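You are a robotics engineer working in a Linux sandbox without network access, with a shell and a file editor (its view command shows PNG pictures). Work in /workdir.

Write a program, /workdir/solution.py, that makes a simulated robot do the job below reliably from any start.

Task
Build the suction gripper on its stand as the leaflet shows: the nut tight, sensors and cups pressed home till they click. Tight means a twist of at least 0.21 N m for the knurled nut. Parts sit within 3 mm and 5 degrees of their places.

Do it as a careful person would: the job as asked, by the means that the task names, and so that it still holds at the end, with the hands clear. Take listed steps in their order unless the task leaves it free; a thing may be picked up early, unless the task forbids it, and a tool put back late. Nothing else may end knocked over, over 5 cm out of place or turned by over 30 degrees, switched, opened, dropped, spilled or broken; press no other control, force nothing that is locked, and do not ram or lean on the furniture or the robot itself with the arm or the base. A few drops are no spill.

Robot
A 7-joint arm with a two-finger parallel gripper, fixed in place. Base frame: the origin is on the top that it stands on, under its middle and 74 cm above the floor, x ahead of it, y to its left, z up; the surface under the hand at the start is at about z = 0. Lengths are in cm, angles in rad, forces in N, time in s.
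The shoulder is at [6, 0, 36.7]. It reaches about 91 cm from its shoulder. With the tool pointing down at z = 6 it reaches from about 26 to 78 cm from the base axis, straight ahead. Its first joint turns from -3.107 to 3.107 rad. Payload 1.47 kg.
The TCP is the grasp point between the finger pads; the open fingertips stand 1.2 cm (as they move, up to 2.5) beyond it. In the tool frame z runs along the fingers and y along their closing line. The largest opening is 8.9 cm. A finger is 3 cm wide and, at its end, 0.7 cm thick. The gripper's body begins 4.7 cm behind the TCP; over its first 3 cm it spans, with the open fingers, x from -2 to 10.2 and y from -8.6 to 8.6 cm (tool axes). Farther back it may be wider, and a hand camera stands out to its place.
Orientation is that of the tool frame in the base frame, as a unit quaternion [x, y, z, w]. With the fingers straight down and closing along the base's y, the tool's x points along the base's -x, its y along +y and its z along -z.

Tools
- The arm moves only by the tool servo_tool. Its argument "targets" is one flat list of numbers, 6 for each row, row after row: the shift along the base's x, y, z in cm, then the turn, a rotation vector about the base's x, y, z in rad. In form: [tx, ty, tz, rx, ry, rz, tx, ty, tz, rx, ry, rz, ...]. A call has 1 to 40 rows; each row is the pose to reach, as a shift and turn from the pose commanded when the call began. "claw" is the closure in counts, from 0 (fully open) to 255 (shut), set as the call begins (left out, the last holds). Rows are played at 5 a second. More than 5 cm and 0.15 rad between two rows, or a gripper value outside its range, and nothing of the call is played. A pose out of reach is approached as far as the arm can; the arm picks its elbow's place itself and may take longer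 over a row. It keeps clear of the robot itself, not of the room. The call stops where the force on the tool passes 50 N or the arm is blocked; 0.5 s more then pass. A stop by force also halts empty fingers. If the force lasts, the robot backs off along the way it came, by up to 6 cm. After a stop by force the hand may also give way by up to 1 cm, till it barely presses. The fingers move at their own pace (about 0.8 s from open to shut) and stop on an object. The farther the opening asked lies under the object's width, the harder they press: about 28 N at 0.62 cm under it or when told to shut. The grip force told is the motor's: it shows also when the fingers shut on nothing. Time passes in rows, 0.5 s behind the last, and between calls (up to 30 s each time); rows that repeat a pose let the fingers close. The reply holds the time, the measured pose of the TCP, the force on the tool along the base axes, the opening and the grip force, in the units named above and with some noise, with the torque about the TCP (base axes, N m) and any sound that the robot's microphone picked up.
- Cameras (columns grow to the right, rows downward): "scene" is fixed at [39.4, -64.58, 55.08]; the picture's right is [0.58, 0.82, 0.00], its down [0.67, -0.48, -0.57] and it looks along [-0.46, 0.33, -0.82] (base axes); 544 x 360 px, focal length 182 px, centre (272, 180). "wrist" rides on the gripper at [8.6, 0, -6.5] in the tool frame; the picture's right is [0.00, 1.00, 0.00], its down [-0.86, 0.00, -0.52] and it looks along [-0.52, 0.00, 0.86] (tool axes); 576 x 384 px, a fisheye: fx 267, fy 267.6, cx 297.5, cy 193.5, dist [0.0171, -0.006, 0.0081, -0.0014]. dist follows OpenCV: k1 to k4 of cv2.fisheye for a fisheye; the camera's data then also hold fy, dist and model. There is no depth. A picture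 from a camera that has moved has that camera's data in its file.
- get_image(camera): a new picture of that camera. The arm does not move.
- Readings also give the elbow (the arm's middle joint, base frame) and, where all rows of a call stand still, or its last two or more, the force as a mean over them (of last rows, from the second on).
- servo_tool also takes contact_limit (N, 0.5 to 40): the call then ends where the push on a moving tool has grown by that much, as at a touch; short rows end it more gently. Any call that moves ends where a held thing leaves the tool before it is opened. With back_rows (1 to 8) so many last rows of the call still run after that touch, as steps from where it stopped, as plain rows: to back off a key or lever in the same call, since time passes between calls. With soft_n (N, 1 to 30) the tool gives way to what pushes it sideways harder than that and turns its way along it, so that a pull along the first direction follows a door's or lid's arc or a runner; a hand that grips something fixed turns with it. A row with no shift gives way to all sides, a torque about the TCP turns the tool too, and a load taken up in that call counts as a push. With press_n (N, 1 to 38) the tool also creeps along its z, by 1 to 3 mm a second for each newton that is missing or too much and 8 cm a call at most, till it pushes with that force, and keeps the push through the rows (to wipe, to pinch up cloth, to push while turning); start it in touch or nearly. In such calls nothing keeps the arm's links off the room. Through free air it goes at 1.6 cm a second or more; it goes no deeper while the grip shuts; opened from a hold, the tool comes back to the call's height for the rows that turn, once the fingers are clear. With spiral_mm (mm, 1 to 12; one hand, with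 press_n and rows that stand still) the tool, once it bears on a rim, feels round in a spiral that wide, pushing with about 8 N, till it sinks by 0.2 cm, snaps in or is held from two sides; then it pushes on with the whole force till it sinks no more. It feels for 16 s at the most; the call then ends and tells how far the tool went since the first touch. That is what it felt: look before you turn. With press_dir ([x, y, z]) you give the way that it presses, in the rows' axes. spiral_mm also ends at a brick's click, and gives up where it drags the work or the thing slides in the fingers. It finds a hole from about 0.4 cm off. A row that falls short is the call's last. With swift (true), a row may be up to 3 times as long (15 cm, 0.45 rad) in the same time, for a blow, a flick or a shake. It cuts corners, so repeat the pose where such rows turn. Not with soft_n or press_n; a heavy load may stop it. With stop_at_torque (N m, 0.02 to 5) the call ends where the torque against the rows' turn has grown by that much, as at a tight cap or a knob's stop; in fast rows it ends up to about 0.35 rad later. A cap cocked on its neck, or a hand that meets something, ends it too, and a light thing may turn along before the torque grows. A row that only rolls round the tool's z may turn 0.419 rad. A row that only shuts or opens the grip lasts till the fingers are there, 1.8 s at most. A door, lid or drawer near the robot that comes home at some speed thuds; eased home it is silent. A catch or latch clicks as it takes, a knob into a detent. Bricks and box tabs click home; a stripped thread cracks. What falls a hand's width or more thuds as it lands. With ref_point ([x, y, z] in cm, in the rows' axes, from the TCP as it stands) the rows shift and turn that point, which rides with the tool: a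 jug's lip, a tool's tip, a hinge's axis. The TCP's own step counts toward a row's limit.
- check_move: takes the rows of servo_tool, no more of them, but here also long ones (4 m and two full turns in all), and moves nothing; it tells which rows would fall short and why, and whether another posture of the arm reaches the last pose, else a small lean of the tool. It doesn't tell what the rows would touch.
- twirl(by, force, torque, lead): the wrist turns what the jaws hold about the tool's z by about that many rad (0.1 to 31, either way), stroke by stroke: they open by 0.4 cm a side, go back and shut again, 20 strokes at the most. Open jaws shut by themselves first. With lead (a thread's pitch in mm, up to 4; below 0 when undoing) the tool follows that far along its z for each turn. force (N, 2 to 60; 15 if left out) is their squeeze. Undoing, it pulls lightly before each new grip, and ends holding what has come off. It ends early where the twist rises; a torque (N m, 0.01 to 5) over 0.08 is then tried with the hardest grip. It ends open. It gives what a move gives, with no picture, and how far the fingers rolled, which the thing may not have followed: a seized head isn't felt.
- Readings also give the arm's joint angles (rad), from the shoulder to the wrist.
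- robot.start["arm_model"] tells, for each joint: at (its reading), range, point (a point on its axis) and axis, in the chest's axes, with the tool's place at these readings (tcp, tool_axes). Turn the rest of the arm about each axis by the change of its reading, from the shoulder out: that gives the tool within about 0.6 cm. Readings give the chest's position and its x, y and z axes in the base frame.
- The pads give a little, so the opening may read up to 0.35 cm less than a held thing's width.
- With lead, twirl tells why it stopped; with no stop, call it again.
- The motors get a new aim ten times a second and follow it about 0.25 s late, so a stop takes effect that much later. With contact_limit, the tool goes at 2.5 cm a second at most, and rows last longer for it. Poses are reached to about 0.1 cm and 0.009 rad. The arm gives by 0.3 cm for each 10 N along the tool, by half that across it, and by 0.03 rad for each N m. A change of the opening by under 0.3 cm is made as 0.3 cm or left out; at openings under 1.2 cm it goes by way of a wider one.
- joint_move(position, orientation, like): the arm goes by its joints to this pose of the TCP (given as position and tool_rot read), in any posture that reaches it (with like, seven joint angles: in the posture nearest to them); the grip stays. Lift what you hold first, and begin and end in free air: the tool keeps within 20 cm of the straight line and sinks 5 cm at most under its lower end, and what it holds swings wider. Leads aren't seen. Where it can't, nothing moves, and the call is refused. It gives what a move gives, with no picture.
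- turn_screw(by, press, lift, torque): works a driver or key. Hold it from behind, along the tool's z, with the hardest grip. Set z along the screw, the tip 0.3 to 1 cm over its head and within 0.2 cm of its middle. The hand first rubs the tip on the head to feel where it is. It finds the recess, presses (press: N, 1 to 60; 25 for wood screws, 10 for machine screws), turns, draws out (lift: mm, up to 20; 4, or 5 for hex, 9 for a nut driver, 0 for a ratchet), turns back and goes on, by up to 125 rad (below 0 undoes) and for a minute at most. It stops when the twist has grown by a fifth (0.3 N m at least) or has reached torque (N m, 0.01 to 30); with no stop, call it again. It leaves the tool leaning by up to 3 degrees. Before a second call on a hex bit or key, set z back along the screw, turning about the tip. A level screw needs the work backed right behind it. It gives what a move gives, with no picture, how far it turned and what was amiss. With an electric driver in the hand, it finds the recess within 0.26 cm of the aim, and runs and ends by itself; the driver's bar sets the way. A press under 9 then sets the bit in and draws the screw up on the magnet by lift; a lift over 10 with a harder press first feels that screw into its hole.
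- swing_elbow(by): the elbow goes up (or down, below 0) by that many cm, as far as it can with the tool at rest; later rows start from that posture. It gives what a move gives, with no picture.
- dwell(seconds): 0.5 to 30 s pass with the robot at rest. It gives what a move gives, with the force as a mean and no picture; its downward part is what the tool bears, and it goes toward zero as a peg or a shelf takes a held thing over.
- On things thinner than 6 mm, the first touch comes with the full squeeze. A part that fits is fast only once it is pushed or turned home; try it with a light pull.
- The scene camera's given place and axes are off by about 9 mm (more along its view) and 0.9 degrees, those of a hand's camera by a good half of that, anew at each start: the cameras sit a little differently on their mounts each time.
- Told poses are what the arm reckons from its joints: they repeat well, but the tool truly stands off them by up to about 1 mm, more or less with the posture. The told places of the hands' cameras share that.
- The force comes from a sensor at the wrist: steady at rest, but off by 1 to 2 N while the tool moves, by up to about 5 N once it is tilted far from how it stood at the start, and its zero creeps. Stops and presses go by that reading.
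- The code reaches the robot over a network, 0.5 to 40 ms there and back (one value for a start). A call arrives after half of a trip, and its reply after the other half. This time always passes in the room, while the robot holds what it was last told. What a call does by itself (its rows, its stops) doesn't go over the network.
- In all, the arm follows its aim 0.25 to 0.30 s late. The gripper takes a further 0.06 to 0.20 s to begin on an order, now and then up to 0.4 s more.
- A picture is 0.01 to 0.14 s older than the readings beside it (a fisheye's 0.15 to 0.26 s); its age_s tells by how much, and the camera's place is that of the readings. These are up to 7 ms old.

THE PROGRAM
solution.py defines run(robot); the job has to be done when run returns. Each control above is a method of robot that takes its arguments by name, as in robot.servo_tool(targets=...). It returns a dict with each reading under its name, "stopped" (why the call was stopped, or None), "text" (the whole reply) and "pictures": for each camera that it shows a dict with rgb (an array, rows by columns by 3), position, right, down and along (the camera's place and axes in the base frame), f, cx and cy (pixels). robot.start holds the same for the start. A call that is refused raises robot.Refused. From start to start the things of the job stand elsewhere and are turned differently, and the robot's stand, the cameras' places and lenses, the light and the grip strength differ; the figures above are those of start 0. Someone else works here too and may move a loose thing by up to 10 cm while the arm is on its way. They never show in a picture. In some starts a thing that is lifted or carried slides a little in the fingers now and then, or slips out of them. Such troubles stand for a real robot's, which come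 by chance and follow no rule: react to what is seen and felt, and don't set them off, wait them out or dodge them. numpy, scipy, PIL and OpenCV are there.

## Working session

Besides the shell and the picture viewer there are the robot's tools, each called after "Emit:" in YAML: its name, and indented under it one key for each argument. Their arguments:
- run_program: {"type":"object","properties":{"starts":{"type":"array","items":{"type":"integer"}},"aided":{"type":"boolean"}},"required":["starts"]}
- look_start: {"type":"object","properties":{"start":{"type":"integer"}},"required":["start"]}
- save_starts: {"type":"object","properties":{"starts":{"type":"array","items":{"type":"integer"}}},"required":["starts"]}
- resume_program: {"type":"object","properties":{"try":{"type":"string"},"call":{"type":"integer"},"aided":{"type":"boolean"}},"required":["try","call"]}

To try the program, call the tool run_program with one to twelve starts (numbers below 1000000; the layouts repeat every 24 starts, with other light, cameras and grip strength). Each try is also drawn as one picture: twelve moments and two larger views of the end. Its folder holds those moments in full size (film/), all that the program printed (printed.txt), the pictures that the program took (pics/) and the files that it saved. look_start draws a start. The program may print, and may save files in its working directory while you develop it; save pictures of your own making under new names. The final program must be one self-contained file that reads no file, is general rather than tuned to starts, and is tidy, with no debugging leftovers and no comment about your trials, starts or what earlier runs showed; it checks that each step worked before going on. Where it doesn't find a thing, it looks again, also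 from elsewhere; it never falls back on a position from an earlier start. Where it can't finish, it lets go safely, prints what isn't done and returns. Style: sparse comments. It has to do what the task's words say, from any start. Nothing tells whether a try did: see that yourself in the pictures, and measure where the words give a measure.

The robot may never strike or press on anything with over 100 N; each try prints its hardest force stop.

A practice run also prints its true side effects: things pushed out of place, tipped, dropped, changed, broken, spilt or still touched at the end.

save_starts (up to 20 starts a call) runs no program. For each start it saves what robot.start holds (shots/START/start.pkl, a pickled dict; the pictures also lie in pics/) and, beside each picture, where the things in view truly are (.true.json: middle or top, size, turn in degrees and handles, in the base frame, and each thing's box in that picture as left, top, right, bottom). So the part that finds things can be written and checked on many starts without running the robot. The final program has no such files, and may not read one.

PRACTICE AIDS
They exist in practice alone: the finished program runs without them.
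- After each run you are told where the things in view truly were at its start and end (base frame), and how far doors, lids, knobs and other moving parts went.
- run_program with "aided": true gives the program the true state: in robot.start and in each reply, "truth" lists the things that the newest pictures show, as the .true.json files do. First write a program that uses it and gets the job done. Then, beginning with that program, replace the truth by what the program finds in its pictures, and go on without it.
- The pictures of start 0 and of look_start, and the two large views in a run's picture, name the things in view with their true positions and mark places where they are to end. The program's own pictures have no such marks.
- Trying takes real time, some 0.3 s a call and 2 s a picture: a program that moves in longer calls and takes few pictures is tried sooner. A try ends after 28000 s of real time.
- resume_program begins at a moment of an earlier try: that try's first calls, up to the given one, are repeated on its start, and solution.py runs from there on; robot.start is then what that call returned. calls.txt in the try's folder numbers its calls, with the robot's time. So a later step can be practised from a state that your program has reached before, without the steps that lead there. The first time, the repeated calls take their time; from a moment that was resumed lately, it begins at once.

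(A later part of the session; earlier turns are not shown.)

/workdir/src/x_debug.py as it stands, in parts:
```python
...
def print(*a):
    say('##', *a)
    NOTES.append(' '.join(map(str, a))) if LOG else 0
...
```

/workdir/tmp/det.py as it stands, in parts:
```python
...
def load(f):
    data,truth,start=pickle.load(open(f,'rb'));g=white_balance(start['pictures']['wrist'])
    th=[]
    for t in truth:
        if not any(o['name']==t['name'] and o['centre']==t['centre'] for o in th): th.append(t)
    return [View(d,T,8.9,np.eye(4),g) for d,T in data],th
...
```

```bash
cd /workdir/tmp; cat > hb_eval.py <<'E'
import pickle,numpy as np,glob
np.set_printoptions(suppress=True,linewidth=200,precision=2)
D=sum((pickle.load(open(f,'rb')) for f in glob.glob('hb[0-9].pkl')),[])
print(len(D))
for kind in ('stem','sensor','nut','cup','carrier','guide'):
    print('==',kind)
    for d in D:
        if d['kind']!=kind: continue
        r=d['res'];mer=r[:,2]*r[:,3]/(r[:,3]+5);f=np.flatnonzero((r[:,0]==0)&(r[:,1]==0))[0]
        far=np.linalg.norm(r[:,4:7]-r[f,4:7],axis=1)+abs(r[:,7]-r[f,7])/20>.3
        k=np.where(far,mer,-1).argmax()
        moved=abs(d['true'][2])>.25 or abs(d['ttilt']-d['tilt'])>5
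        if moved or mer[f]<.42 or mer[k]>mer[f]-.05:
            print(d['run'][4:],d['n'],'imp',round(d['imp'],1),'w',d['width'],'true',d['true'].round(1),d['ttilt'],round(d['tilt']),'firm',mer[f].round(2),int(r[f,3]),'alt',mer[k].round(2),r[k,4:7].round(2),r[k,7].round(),'MOVED' if moved else '')
E
python3 hb_eval.py
```

```text
225
== stem
start12 138 imp 18.9 w 0.79 true [-0.2 -0.3 -1.4] 7 0 firm 0.12 21 alt 0.4 [-0.    0.03 -1.09] 7.0 MOVED
start12 148 imp 18.9 w 0.79 true [-0.1 -0.2  0.3] 10 1 firm 0.47 21 alt 0.71 [-0.   -0.14  0.27] 10.0 MOVED
start12 204 imp 16.7 w 0.79 true [-0.1  0.   0.1] 0 0 firm 0.66 22 alt 0.61 [ 0.    0.   -0.06] 4.0 
start12 229 imp 0 w 0.79 true [-0.1 -0.3 -0.1] 97 91 firm 0.37 7 alt 0.36 [ 0.02  0.07 -0.36] 94.0 MOVED
start12 262 imp 20.3 w 0.79 true [-0.1 -0.  -0. ] 1 0 firm 0.53 24 alt 0.51 [-0.04 -0.13  0.14] 8.0 
start12 301 imp 0 w 0.79 true [0.  0.1 0. ] 0 0 firm 0.41 7 alt 0.4 [-0.   -0.02  0.47] 2.0 
start14 57 imp 20.3 w 0.8 true [0. 0. 0.] 1 0 firm 0.22 24 alt 0.2 [-0.06  0.14 -0.97] 9.0 
start14 181 imp 17.5 w 0.8 true [-0.1  0.1 -0. ] 1 0 firm 0.69 21 alt 0.66 [-0.01  0.06 -0.25] 2.0 
start15 161 imp 17.3 w 0.82 true [-0. -0.  0.] 0 0 firm 0.69 21 alt 0.66 [-0.05  0.02 -0.25] 2.0 
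start15 180 imp 19.1 w 0.82 true [-0.2  0.  -0.2] 0 0 firm 0.69 22 alt 0.66 [-0.09  0.   -0.46] 2.0 
start15 200 imp 17.0 w 0.82 true [-0.1  0.1  0. ] 1 0 firm 0.76 21 alt 0.72 [-0.07  0.01 -0.23] 2.0 
start17 163 imp 19.4 w 0.8 true [-0.1 -0.1 -0. ] 0 0 firm 0.79 23 alt 0.74 [-0.09 -0.   -0.2 ] 2.0 
start19 43 imp 17.8 w 0.81 true [-0.1 -0.  -0. ] 0 0 firm 0.41 24 alt 0.48 [-0.26  0.   -0.92] 11.0 
start20 125 imp 0 w 0.81 true [0.2 0.  0. ] 0 0 firm 0.0 0 alt 0.44 [-0.08 -0.01 -0.23] 7.0 
start20 161 imp 0 w 0.81 true [0.2 0.  0. ] 0 0 firm 0.77 23 alt 0.74 [-0.02 -0.   -0.49] 0.0 
start20 181 imp 20.9 w 0.81 true [0.2 0.  0. ] 0 0 firm 0.81 24 alt 0.78 [-0.07 -0.01 -0.23] 2.0 
start21 174 imp 0 w 0.81 true [0.1 0.1 0.1] 0 0 firm 0.41 9 alt 0.33 [-0.05 -0.01 -0.47] 5.0 
start21 193 imp 18.9 w 0.81 true [0.  0.2 0. ] 0 0 firm 0.58 20 alt 0.53 [-0.08 -0.04 -0.19] 2.0 
start23 104 imp 23.9 w 0.82 true [-0.1  0.2 -0. ] 0 0 firm 0.33 26 alt 0.38 [ 0.18  0.01 -0.49] 10.0 
start23 143 imp 19.0 w 0.82 true [-0.1  0.   0.1] 0 0 firm 0.73 22 alt 0.69 [-0.06  0.01 -0.24] 2.0 
== sensor
start15 480 imp 0 w 1.36 true [ 0.1 -0.1  0. ] 1 0 firm 0.32 14 alt 0.31 [-0.01 -0.02 -0.09] 9.0 
start19 82 imp 17.2 w 1.4 true [-0.1 -0.   0. ] 1 0 firm 0.37 32 alt 0.38 [-0.1   0.02  0.03] 7.0 
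start20 252 imp 17.9 w 1.4 true [ 0. -0.  0.] 1 0 firm 0.35 31 alt 0.39 [-0.08  0.    0.18] 9.0 
start23 278 imp 30.4 w 1.39 true [-0.2  0.1  0.1] 0 0 firm 0.57 33 alt 0.55 [0.04 0.04 0.48] 1.0 
== nut
start16 100 imp 16.6 w 2.79 true [-0.1  0.  -0.2] 17 17 firm 0.36 30 alt 0.37 [-0.02  0.01 -0.51] 25.0 
start18 199 imp 37.4 w 2.67 true [ 0.  -0.2 -0. ] 1 0 firm 0.56 39 alt 0.52 [-0.03  0.   -0.06] 7.0 
== cup
start12 66 imp 0 w 2.09 true [ 0.2 -0.   0.2] 6 0 firm 0.16 45 alt 0.23 [0.01 0.01 0.21] 8.0 MOVED
start12 551 imp 23.4 w 2.11 true [ 0.  -0.   0.1] 1 0 firm 0.86 45 alt 0.86 [ 0.   -0.11  0.06] 8.0 
start12 575 imp 23.4 w 2.11 true [-0.  -0.   0.1] 2 1 firm 0.82 45 alt 0.85 [ 0.   -0.09  0.09] 9.0 
start12 594 imp 19.8 w 2.11 true [-0.  -0.   0.1] 1 0 firm 0.86 40 alt 0.86 [ 0.   -0.1   0.07] 9.0 
start12 618 imp 19.8 w 2.11 true [-0.   0.   0.1] 4 1 firm 0.8 40 alt 0.83 [0.01 0.01 0.05] 8.0 
start12 637 imp 23.6 w 2.11 true [-0.  -0.1  0.1] 4 0 firm 0.85 44 alt 0.82 [-0.   -0.11  0.06] 9.0 
start12 662 imp 23.6 w 2.09 true [-0.1  0.1  0.3] 12 0 firm 0.0 44 alt 0.69 [-0.01  0.02  0.3 ] 0.0 MOVED
start12 681 imp 19.3 w 2.09 true [-0.2 -0.   0.2] 7 0 firm 0.38 41 alt 0.48 [-0.01  0.01  0.24] 8.0 MOVED
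start12 704 imp 19.3 w 2.09 true [-0.1  0.1  0.6] 9 0 firm 0.0 41 alt 0.59 [-0.02  0.04  0.62] 8.0 MOVED
start12 723 imp 23.5 w 2.09 true [-0.1  0.   0.1] 6 0 firm 0.62 45 alt 0.67 [-0.03 -0.06  0.16] 8.0 MOVED
start12 747 imp 23.5 w 2.09 true [-0.2  0.1  0.3] 10 0 firm 0.01 45 alt 0.59 [-0.03  0.02  0.31] 8.0 MOVED
start12 766 imp 23.2 w 2.11 true [-0. -0. -0.] 2 0 firm 0.84 45 alt 0.81 [ 0.01 -0.11  0.05] 8.0 
start12 790 imp 23.2 w 2.11 true [-0.   0.1  0.1] 3 0 firm 0.81 45 alt 0.79 [ 0.01 -0.    0.03] 8.0 
start12 809 imp 20.1 w 2.11 true [-0.1  0.  -0. ] 1 0 firm 0.83 43 alt 0.83 [-0.01 -0.11  0.07] 9.0 
start12 832 imp 20.1 w 2.11 true [-0.1  0.   0. ] 1 0 firm 0.82 43 alt 0.82 [ 0.01 -0.11  0.06] 9.0 
start12 851 imp 20.6 w 2.11 true [-0.1  0.  -0. ] 2 0 firm 0.81 44 alt 0.82 [ 0.   -0.04 -0.02] 8.0 
start12 875 imp 20.6 w 2.11 true [-0.1  0.1  0.1] 3 0 firm 0.77 44 alt 0.81 [0.   0.02 0.07] 8.0 
start12 894 imp 22.4 w 2.11 true [-0.1 -0.1  0. ] 3 0 firm 0.84 46 alt 0.8 [ 0.02 -0.11  0.05] 8.0 
start12 918 imp 22.4 w 2.11 true [-0.1  0.1  0.1] 6 0 firm 0.77 46 alt 0.77 [0.02 0.03 0.08] 8.0 MOVED
start12 937 imp 23.2 w 0.84 true [-0.1 -0.4  4.9] 9 0 firm 0.07 41 alt 0.09 [ 0.   -0.01 -0.06] 8.0 MOVED
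start13 310 imp 28.9 w 2.51 true [ 0.1 -0.  -0. ] 1 0 firm 0.61 44 alt 0.61 [ 0.06 -0.    0.11] 8.0 
start13 338 imp 18.6 w 2.51 true [ 0.1 -0.1  0. ] 2 0 firm 0.75 40 alt 0.8 [ 0.05 -0.01  0.15] 8.0 
start13 362 imp 23.8 w 2.17 true [ 0.  -0.1  0.1] 2 0 firm 0.74 53 alt 0.71 [-0.04 -0.02 -0.01] 7.0 
start13 381 imp 27.5 w 2.51 true [ 0.1 -0.1  0.1] 4 0 firm 0.66 51 alt 0.64 [ 0.   -0.02  0.22] 8.0 
start13 409 imp 19.3 w 2.17 true [ 0.  -0.2  0.1] 4 1 firm 0.82 45 alt 0.82 [-0.13 -0.03 -0.09] 8.0 
start13 428 imp 25.6 w 2.57 true [ 0.1 -0.2 -0. ] 2 0 firm 0.68 46 alt 0.66 [ 0.04 -0.01  0.14] 8.0 
start14 103 imp 0 w 2.12 true [-0.  -0.1  0.1] 5 0 firm 0.49 47 alt 0.5 [-0.   -0.02 -0.18] 8.0 
start14 121 imp 0 w 2.12 true [-0.1 -0.1  0.1] 4 0 firm 0.28 44 alt 0.34 [0.01 0.   0.12] 9.0 
start15 75 imp 13.2 w 1.95 true [-0.1  0.   0.1] 103 103 firm 0.27 14 alt 0.36 [0.02 0.   0.04] 95.0 
start15 119 imp 18.0 w 2.15 true [-0.1 -0.  -0. ] 0 0 firm 0.83 41 alt 0.81 [-0.08  0.08  0.05] 9.0 
start15 528 imp 21.1 w 2.5 true [-0.   0.2  0.2] 8 0 firm 0.43 43 alt 0.45 [0.07 0.01 0.09] 8.0 MOVED
start15 549 imp 21.1 w 2.5 true [-0.   0.2  0.2] 8 0 firm 0.44 43 alt 0.46 [-0.    0.01  0.01] 8.0 MOVED
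start15 567 imp 18.3 w 2.54 true [0.  0.  0.1] 2 0 firm 0.59 29 alt 0.67 [0.02 0.   0.12] 9.0 
start15 610 imp 22.0 w 2.57 true [0.1 0.  0.1] 2 0 firm 0.56 41 alt 0.62 [0.09 0.01 0.08] 8.0 
start15 638 imp 18.2 w 2.54 true [-0.1 -0.   0.1] 1 0 firm 0.73 40 alt 0.78 [0.02 0.   0.16] 8.0 
start15 663 imp 33.4 w 2.11 true [-0.1 -0.1  0.1] 2 0 firm 0.9 62 alt 0.86 [ 0.17 -0.01 -0.51] 1.0 
start15 683 imp 17.9 w 1.72 true [ 0.2 -0.   3.3] 0 0 firm 0.03 41 alt 0.18 [ 0.04  0.   -1.31] 1.0 MOVED
start15 708 imp 17.9 w 2.03 true [ 0.2 -0.   3.3] 3 0 firm 0.01 41 alt 0.11 [-0.01 -0.    0.51] 1.0 MOVED
start15 726 imp 18.4 w 2.54 true [-0.2 -0.1 -0. ] 0 0 firm 0.71 41 alt 0.76 [0.03 0.   0.16] 9.0 
start16 44 imp 22.8 w 2.11 true [-0.2 -0.   0.1] 1 0 firm 0.87 43 alt 0.85 [-0.06  0.01  0.07] 8.0 
start17 59 imp 27.5 w 2.16 true [ 0.  -0.1  0. ] 3 0 firm 0.88 49 alt 0.85 [-0.02  0.04  0.07] 8.0 
start17 365 imp 28.3 w 2.52 true [ 0.1 -0.   0. ] 2 0 firm 0.57 50 alt 0.64 [0.1  0.   0.12] 8.0 
start17 394 imp 20.1 w 2.52 true [-0.1 -0.1 -0. ] 0 0 firm 0.62 35 alt 0.63 [-0.04 -0.02  0.07] 8.0 
start17 422 imp 25.2 w 2.56 true [-0. -0.  0.] 3 0 firm 0.63 50 alt 0.62 [ 0.04 -0.01  0.11] 8.0 
start17 453 imp 25.2 w 2.52 true [-0.   0.2  1.1] 15 1 firm 0.13 50 alt 0.14 [-0.03  0.03 -1.48] 7.0 MOVED
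start17 471 imp 27.5 w 2.48 true [ 0.1 -0.1  0.1] 4 0 firm 0.62 45 alt 0.6 [ 0.07 -0.02  0.09] 8.0 
start17 499 imp 26.1 w 2.16 true [ 0.  -0.1 -0. ] 78 76 firm 0.9 50 alt 0.89 [ 0.   -0.    0.11] 69.0 
start17 539 imp 26.1 w 2.52 true [-0.  -0.1  0.1] 1 0 firm 0.59 41 alt 0.59 [ 0.08 -0.    0.09] 8.0 
start18 43 imp 16.3 w 2.15 true [-0.  -0.2  0. ] 1 0 firm 0.8 40 alt 0.76 [0.01 0.01 0.05] 8.0 
start18 62 imp 14.5 w 2.11 true [-0.1 -0.1  0.1] 1 0 firm 0.26 46 alt 0.34 [-0.   -0.01  0.13] 9.0 
start18 323 imp 19.0 w 2.48 true [ 0.1 -0.1  0. ] 2 0 firm 0.68 31 alt 0.71 [ 0.01 -0.04  0.1 ] 9.0 
start18 349 imp 21.3 w 2.48 true [-0.1 -0.1 -0. ] 2 0 firm 0.41 43 alt 0.43 [-0.01  0.04  0.05] 8.0 
start18 375 imp 24.0 w 2.57 true [ 0.  -0.2  0. ] 2 0 firm 0.67 40 alt 0.65 [ 0.   -0.08  0.12] 7.0 
start18 401 imp 25.0 w 2.48 true [ 0.1 -0.   0. ] 0 0 firm 0.72 42 alt 0.74 [ 0.02 -0.05  0.17] 8.0 
start19 303 imp 25.4 w 2.55 true [ 0.1 -0.   0. ] 1 0 firm 0.39 49 alt 0.38 [ 0.02  0.01 -0.02] 8.0 
start19 329 imp 19.3 w 2.52 true [ 0.2 -0.   0.1] 2 0 firm 0.63 43 alt 0.64 [-0.01  0.02  0.06] 8.0 
start19 356 imp 26.8 w 2.55 true [0.  0.  0.1] 1 0 firm 0.53 47 alt 0.51 [0.06 0.03 0.04] 9.0 
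start19 385 imp 27.8 w 2.52 true [0.1 0.  0.1] 2 0 firm 0.48 46 alt 0.56 [0.01 0.01 0.14] 9.0 
start20 44 imp 0 w 2.12 true [ 0.1 -0.1  0.1] 3 0 firm 0.39 43 alt 0.45 [-0.08 -0.03 -0.02] 10.0 
start20 306 imp 31.3 w 2.52 true [0.2 0.1 0.1] 0 0 firm 0.68 48 alt 0.66 [0.05 0.01 0.17] 8.0 
start20 332 imp 30.6 w 2.48 true [ 0.  -0.1  0. ] 0 0 firm 0.48 45 alt 0.63 [ 0.02 -0.02  0.3 ] 9.0 
start20 362 imp 28.6 w 2.56 true [0.2 0.1 0. ] 1 0 firm 0.66 47 alt 0.67 [0.06 0.   0.14] 8.0 
start20 389 imp 26.6 w 2.52 true [0.2 0.  0. ] 0 0 firm 0.67 44 alt 0.69 [0.07 0.   0.1 ] 8.0 
start21 338 imp 18.8 w 2.52 true [0.1 0.2 0.1] 2 0 firm 0.65 30 alt 0.69 [0.01 0.02 0.15] 8.0 
start21 363 imp 27.2 w 2.52 true [0.1 0.3 0.1] 2 0 firm 0.44 45 alt 0.47 [0.01 0.03 0.  ] 8.0 
start21 408 imp 27.5 w 2.52 true [0.1 0.3 0. ] 0 0 firm 0.6 43 alt 0.64 [0.02 0.04 0.13] 8.0 
start22 281 imp 25.5 w 2.48 true [0.1 0.  0.1] 2 0 firm 0.45 49 alt 0.45 [0.05 0.   0.16] 8.0 
start22 306 imp 19.5 w 2.52 true [0.1 0.1 0.1] 1 0 firm 0.7 36 alt 0.76 [0.04 0.01 0.11] 9.0 
start22 334 imp 20.3 w 2.52 true [-0.1  0.2  0. ] 2 0 firm 0.59 42 alt 0.63 [0.01 0.01 0.15] 8.0 
start22 357 imp 20.9 w 2.56 true [-0.1  0.1  0.1] 2 0 firm 0.64 48 alt 0.71 [0.01 0.01 0.15] 9.0 
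start23 44 imp 0 w 2.11 true [-0.2  0.1  0. ] 2 0 firm 0.36 40 alt 0.46 [-0.02 -0.01 -0.04] 9.0 
start23 62 imp 20.1 w 2.11 true [-0.1  0.1  0.2] 1 1 firm 0.72 42 alt 0.68 [-0.04  0.02  0.06] 8.0 
start23 328 imp 22.7 w 2.48 true [0.  0.1 0.1] 1 0 firm 0.55 35 alt 0.54 [0.03 0.02 0.08] 9.0 
start23 355 imp 23.9 w 2.48 true [-0.2  0.   0.1] 1 0 firm 0.54 44 alt 0.58 [0.03 0.02 0.13] 8.0 
start23 385 imp 27.2 w 2.52 true [-0.1  0.2  0.1] 0 0 firm 0.61 43 alt 0.65 [0.07 0.02 0.15] 8.0 
start23 415 imp 14.9 w 2.11 true [-0.2 -0.   0.1] 1 0 firm 0.41 62 alt 0.42 [ 0.01 -0.01 -0.28] 8.0 
start23 435 imp 23.4 w 2.48 true [-0.2  0.1  0. ] 1 0 firm 0.63 45 alt 0.65 [0.03 0.01 0.16] 8.0 
== carrier
start22 65 imp 0 w 3.6 true [0.1 0.  0.1] 0 0 firm 0.38 102 alt 0.47 [ 0.01  0.05 -0.23] 1.0 
== guide
```

```bash
cd /workdir && cat build.sh && wc -l src/*.py && cat src/10_geometry.py
```

```text
#!/bin/bash
# build.sh dev|final
cd /workdir
if [ "$1" = final ]; then cat src/[1-7]0_*.py | grep -v '# DEBUG$' > solution.py; else cat src/[1-7]0_*.py src/x_debug.py > solution.py; fi
python3 -c "compile(open('/workdir/solution.py').read(),'s','exec')"
   254 src/10_geometry.py
   238 src/20_vision.py
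   205 src/30_search.py
   215 src/40_world.py
   241 src/50_arm.py
   216 src/60_plan.py
   417 src/70_job.py
    45 src/base.py
    26 src/exp1.py
    41 src/exp2.py
    53 src/exp3.py
     8 src/exp4.py
    62 src/exp5.py
    20 src/exp6.py
    26 src/x_arm.py
    52 src/x_debug.py
  2119 total
"""Builds the suction gripper on its stand. Lengths are in cm, angles in rad, poses are 4 x 4."""
import copy
import itertools
from dataclasses import dataclass, replace
from functools import cached_property, lru_cache

import cv2
import numpy as np
from scipy import ndimage
from scipy.spatial.transform import Rotation

X, Y, Z = np.eye(3)


# ---------------------------------------------------------------- geometry

def unit(v):
    return v / (np.linalg.norm(v, axis=-1, keepdims=True) + 1e-12)


def wrap(a):
    return (a + np.pi) % (2 * np.pi) - np.pi


def heading(v):
    return np.arctan2(v[1], v[0])


def angle(a, b):
    return np.arccos(np.clip(unit(a) @ unit(b), -1, 1))


def pose(at=(0, 0, 0), turn=(0, 0, 0)):
    T = np.eye(4)
    T[:3, :3] = cv2.Rodrigues(np.array(turn, float))[0]
    T[:3, 3] = at
    return T


def from_axes(at, x, z):
    z = unit(np.asarray(z, float))
    y = unit(np.cross(z, x))
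    T = np.eye(4)
    T[:3] = np.column_stack([np.cross(y, z), y, z, at])
    return T


def inv(T):
    return np.linalg.inv(T)


def apply(T, P):
    return np.asarray(P, float) @ T[:3, :3].T + T[:3, 3]


def shifted(T, d):
    return pose(d) @ T


def turn_between(A, B):
    return Rotation.from_matrix(B[:3, :3] @ A[:3, :3].T).as_rotvec()


def ring(r, z=0.0, n=24, at=(0, 0)):
    a = (np.arange(n) + 0.5) * 2 * np.pi / n
    return np.column_stack([at[0] + r * np.cos(a), at[1] + r * np.sin(a), np.full(n, z)])


# ---------------------------------------------------------------- shapes

STEEL, DARK, RED, BRASS, WHITE, SLATE, AMBER = range(7)
# The mix of R, G and B in which each material stands out; steel can be lighter or darker than its ground.
CONTRAST = np.array([[0.6, 0.4, 0], [-0.33, -0.33, -0.34], [1, -0.5, -0.5], [0.5, 0.5, -1], [0.6, 0.4, 0],
                     [0, -0.3, -0.7], [0.4, 0.35, -0.75]])
# Materials in the same group differ little from each other.
GROUP = np.array([STEEL, DARK, RED, BRASS, STEEL, DARK, AMBER, -1])


def box(material, x, y, z):
    lo, hi = np.array([sorted(x), sorted(y), sorted(z)]).T
    return [[*(lo + hi) / 2, *(hi - lo) / 2, 0, 0, material]]


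def lathe(material, *profile, at=(0, 0)):
    return [[*at, (z0 + z1) / 2, (r0 + r1) / 2, (r0 + r1) / 2, (z1 - z0) / 2, 1, (r1 - r0) / (z1 - z0), material]
            for (r0, z0), (r1, z1) in zip(profile, profile[1:]) if z1 > z0]


def disc(material, r, z0, z1, at=(0, 0)):
    return lathe(material, (r, z0), (r, z1), at=at)


class Shape:
    """Boxes and upright cones, with round marks (x, y, z, radius, material) that face up, or down at z = 0."""

    def __init__(self, solids, marks=(), pitch=0.5):
        s = np.array(solids, float)
        self.mid, self.half, self.round, self.slope = s[:, :3], s[:, 3:6], s[:, 6] > 0, s[:, 7]
        self.material = s[:, 8].astype(int)
        self.marks, self.pitch = marks, pitch
        reach = self.half + np.outer(abs(self.slope) * self.half[:, 2], [1, 1, 0])
        self.lo, self.hi = (self.mid - reach).min(0), (self.mid + reach).max(0)
        self.centre = (self.lo + self.hi) / 2

    def distances(self, P):
        (x, y, z), (w, d, h) = P.T[..., None] - self.mid.T[:, None], self.half.T
        a, b, c = abs(x) - w, abs(y) - d, abs(z) - h
        if self.round.any():
            a = np.where(self.round, np.sqrt(x * x + y * y) - w - self.slope * np.clip(z, -h, h), a)
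            b = np.where(self.round, -99, b)
        outside = np.sqrt(np.maximum(a, 0) ** 2 + np.maximum(b, 0) ** 2 + np.maximum(c, 0) ** 2)
        return outside + np.minimum(np.maximum(np.maximum(a, b), c), 0)

    @lru_cache(256)
    def shells(self):
        """Points all over the surface of each solid."""
        out = []
        for mid, half, is_round, slope in zip(self.mid, self.half, self.round, self.slope):
            step = max(0.4, min(half.min(), 1.5), half.max() / 8)
            ticks = [np.linspace(-h, h, int(np.ceil(2 * h / step)) + 1) for h in half]
            if is_round:
                out.append(np.vstack([mid + ring(half[0] + slope * z, z, 12) for z in ticks[2]]))
            else:
                P = np.stack(np.meshgrid(*ticks), -1).reshape(-1, 3)
                out.append(mid + P[(abs(P) > half - 1e-6).any(1)])
        return out

    @cached_property
    def skin(self):
        return np.vstack(self.shells())

    @lru_cache(64)
    def creases(self):
        """Points on the sharp edges: rows of point, both faces' normals and material."""
        rows = []
        for mid, half, is_round, slope, material in zip(self.mid, self.half, self.round, self.slope, self.material):
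            if is_round:
                for s in (-1, 1):
                    r = half[0] + s * slope * half[2]
                    for n in ring(1, n=max(12, int(2 * np.pi * r / self.pitch))):
                        rows.append([*(mid + r * n + s * half[2] * Z), *(s * Z), *unit(n - slope * Z), material])
                continue
            for k, s, t in itertools.product(range(3), (-1, 1), (-1, 1)):
                along, a, b = np.roll(np.eye(3), -k, 0)
                n = max(1, int(2 * half[k] / self.pitch))
                for u in (np.arange(n) + 0.5) * 2 / n - 1:
                    rows.append([*(mid + half * (u * along + s * a + t * b)), *(s * a), *(t * b), material])
        return np.array(rows)

    def contour(self, eye):
        """Outline as seen from eye: points, tangents, outward directions, materials, and which are marks."""
        c = self.creases()
        P, a, b = c[:, :3], c[:, 3:6], c[:, 6:9]
        keep = ((eye - P) * a).sum(1) * ((eye - P) * b).sum(1) < 0
        rows = [np.column_stack([P, np.cross(a, b), a + b, c[:, 9], np.zeros(len(c))])[keep]]
        for i in np.flatnonzero(self.round):
            e, r, h, slope = eye - self.mid[i], self.half[i, 0], self.half[i, 2], self.slope[i]
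            k = (r + slope * e[2]) / (np.hypot(e[0], e[1]) + 1e-9)
            count = max(1, int(2 * np.hypot(h, h * slope) / self.pitch))
            for side in (-1, 1) if abs(k) < 1 else ():
                t = heading(e) + side * np.arccos(k)
                n = np.array([np.cos(t), np.sin(t), 0])
                rows += [[*(self.mid[i] + (r + slope * z) * n + z * Z), *(Z + slope * n), *(n - slope * Z),
                          self.material[i], 0] for z in ((np.arange(count) + 0.5) * 2 / count - 1) * h]
        for x, y, z, r, material in self.marks:
            if unit(eye - (x, y, z))[2] * (1 if z else -1) > 0.4:
                rows += [[*((x, y, z) + r * n), -n[1], n[0], 0, *n, material, 1] for n in ring(1, n=12)]
        rows = np.vstack(rows)
        P, tangent = rows[:, :3], unit(rows[:, 3:6])
        out = unit(np.cross(tangent, eye - P))
        out *= np.sign((out * rows[:, 6:9]).sum(1))[:, None]
        return P, tangent, out, rows[:, 9].astype(int), rows[:, 10] > 0


def h_frame(material, thick):
    return (box(material, (-4.32, 4.32), (-1.79, 1.79), (0, thick))
            + box(material, (4.32, 6.68), (-5.48, 5.48), (0, thick))
            + box(material, (-6.68, -4.32), (-5.48, 5.48), (0, thick)))


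CORNERS = [(x, y) for x in (-5.5, 5.5) for y in (-4.2, 4.2)]
GROMMETS = [(-5.5, 0), (5.5, 0)]
BLOCK_TOP = 6.2
HOLDER_TOP = 1.6
SHAPES = {
    'stand': Shape(box(SLATE, (-5.97, 5.97), (-4.49, 4.49), (0, 1)) + box(SLATE, (-8.18, 8.18), (-1.2, 1.2), (0, 0.5))
                   + disc(DARK, 2.45, 1, 3) + disc(STEEL, 3.6, 3, 3.7)
                   + box(STEEL, (-2.98, 2.98), (-1.88, 1.88), (3.7, BLOCK_TOP))
                   + box(STEEL, (-1.9, 1.9), (-3.1, -1.88), (4.3, 5.4)) + disc(STEEL, 0.4, BLOCK_TOP, 10.75),
                   [(x, 0, 0.8, 0.47, WHITE) for x in (-7.15, 7.15)]),
    'holder': Shape(box(DARK, (-10, 10), (-7.5, 7.5), (0, 0.4)) + box(WHITE, (-10, 10), (-7.5, 7.5), (0.4, HOLDER_TOP)),
                    pitch=1.0),
    'leaflet': Shape(box(WHITE, (-21, 21), (0, 29.7), (-0.3, 0)), pitch=1.5),
    'carrier': Shape(h_frame(STEEL, 1.0) + disc(STEEL, 1.1, 1.0, 2.4),
                     [(x, y, z, 0.44, DARK) for x, y in CORNERS for z in (0, 1)] + [(0, 0, z, 0.46, DARK) for z in (0, 2.4)]),
    'guide': Shape(h_frame(RED, 0.8) + sum((disc(DARK, 1.05, 0.8, 1.03, at) for at in GROMMETS), []),
                   [(x, y, z, 0.47, DARK) for x, y in CORNERS + [(0, 0)] for z in (0, 0.8)]
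                   + [(x, y, 0, 0.62, DARK) for x, y in GROMMETS]),
    'stem': Shape(disc(STEEL, 0.39, 0, 0.93) + disc(BRASS, 0.78, 0.93, 2.32) + disc(STEEL, 0.39, 2.32, 5.5)
                  + disc(STEEL, 0.27, 5.5, 6.28), pitch=0.2),
    'sensor': Shape(disc(STEEL, 0.58, 0, 1.2) + disc(STEEL, 0.93, 1.2, 1.45) + disc(AMBER, 0.69, 1.45, 3.93),
                    [(0, 0, 3.96, 0.38, STEEL)], pitch=0.2),
    'cup': Shape(lathe(DARK, (0.83, 0), (0.83, 1.0), (1.16, 1.32), (0.82, 1.68), (1.29, 2.13), (1.29, 2.19)),
                 [(0, 0, 2.1, 0.2, DARK)], pitch=0.2),
    'nut': Shape(disc(STEEL, 0.8, 0, 0.5) + disc(STEEL, 1.36, 0.5, 1.52),
                 [(0, 0, 1.52, 0.42, DARK), (0, 0, 0, 0.47, DARK)], pitch=0.2),
    'plinth': Shape(box(DARK, (-14.5, 14), (-9, 22), (7.3, 10)) + disc(DARK, 10, 0, 7.3)
                    + disc(WHITE, 7, 10, 45, (6, 0)) + disc(DARK, 4, 10, 90, (-11, 17))),
    'wall': Shape(box(WHITE, (0, 20), (-200, 200), (-10, 200))),
}


def tip_depth(width):
    """How far the fingertips stand beyond the TCP; they move on an arc."""
    return np.sqrt(5.5 ** 2 - (width / 2 - 0.9) ** 2) - 3.0


@lru_cache(256)
def hand_shape(width, with_camera=True):
    g, tip = width / 2, tip_depth(width)
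    solids = (box(DARK, (-2, 3.8), (-5.3, 5.3), (-7.7, -6.5)) + box(WHITE, (-3.8, 3.8), (-5.3, 5.3), (-16, -7.7))
              + box(WHITE, (-5, 5), (-5, 5), (-30, -16))
              + box(DARK, (-6.6, -3.8), (-2.5, 2.5), (-16, -9)) + box(DARK, (3.8, 8), (-0.9, 0.9), (-15, -9)))
    for s in (-1, 1):
        for outer, back, front in ((0.7, 1.9, 0), (1.3, 4.2, 1.9), (2.0, 5.6, 4.2), (3.3, 6.5, 5.6),
                                   (min(5.0, 8.7 - g), 10, 6.5)):
            solids += box(DARK, (-1.52, 1.52), (s * g, s * (g + outer)), (tip - back, tip - front))
    if with_camera:
        solids += box(DARK, (7, 10.3), (-1.9, 1.9), (-10.5, -5.3)) + box(DARK, (7, 11.9), (-1.9, 1.9), (-10.5, -7))
    return Shape(solids)


class Body:
    def __init__(self, kind, T, shape=None):
        self.kind, self.T, self.shape = kind, T, shape or SHAPES[kind]
        self.score, self.seen = 0.0, 0

    @property
    def centre(self):
        return apply(self.T, self.shape.centre)

    @property
    def axis(self):
        return self.T[:3, 2]

    def near(self, P, within):
        """Indices of the points that may lie within that distance, and their distances to each solid."""
        q = (P - self.T[:3, 3]) @ self.T[:3, :3]
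        x, y, z = (abs(q - self.shape.centre) < self.shape.hi - self.shape.centre + within).T
        i = np.flatnonzero(x & y & z)
        return i, self.shape.distances(q[i]) if len(i) else np.zeros((0, 1))

    def gap(self, P, within=2.5):
        return self.near(P, max(within, 0))[1].min(initial=within)
```

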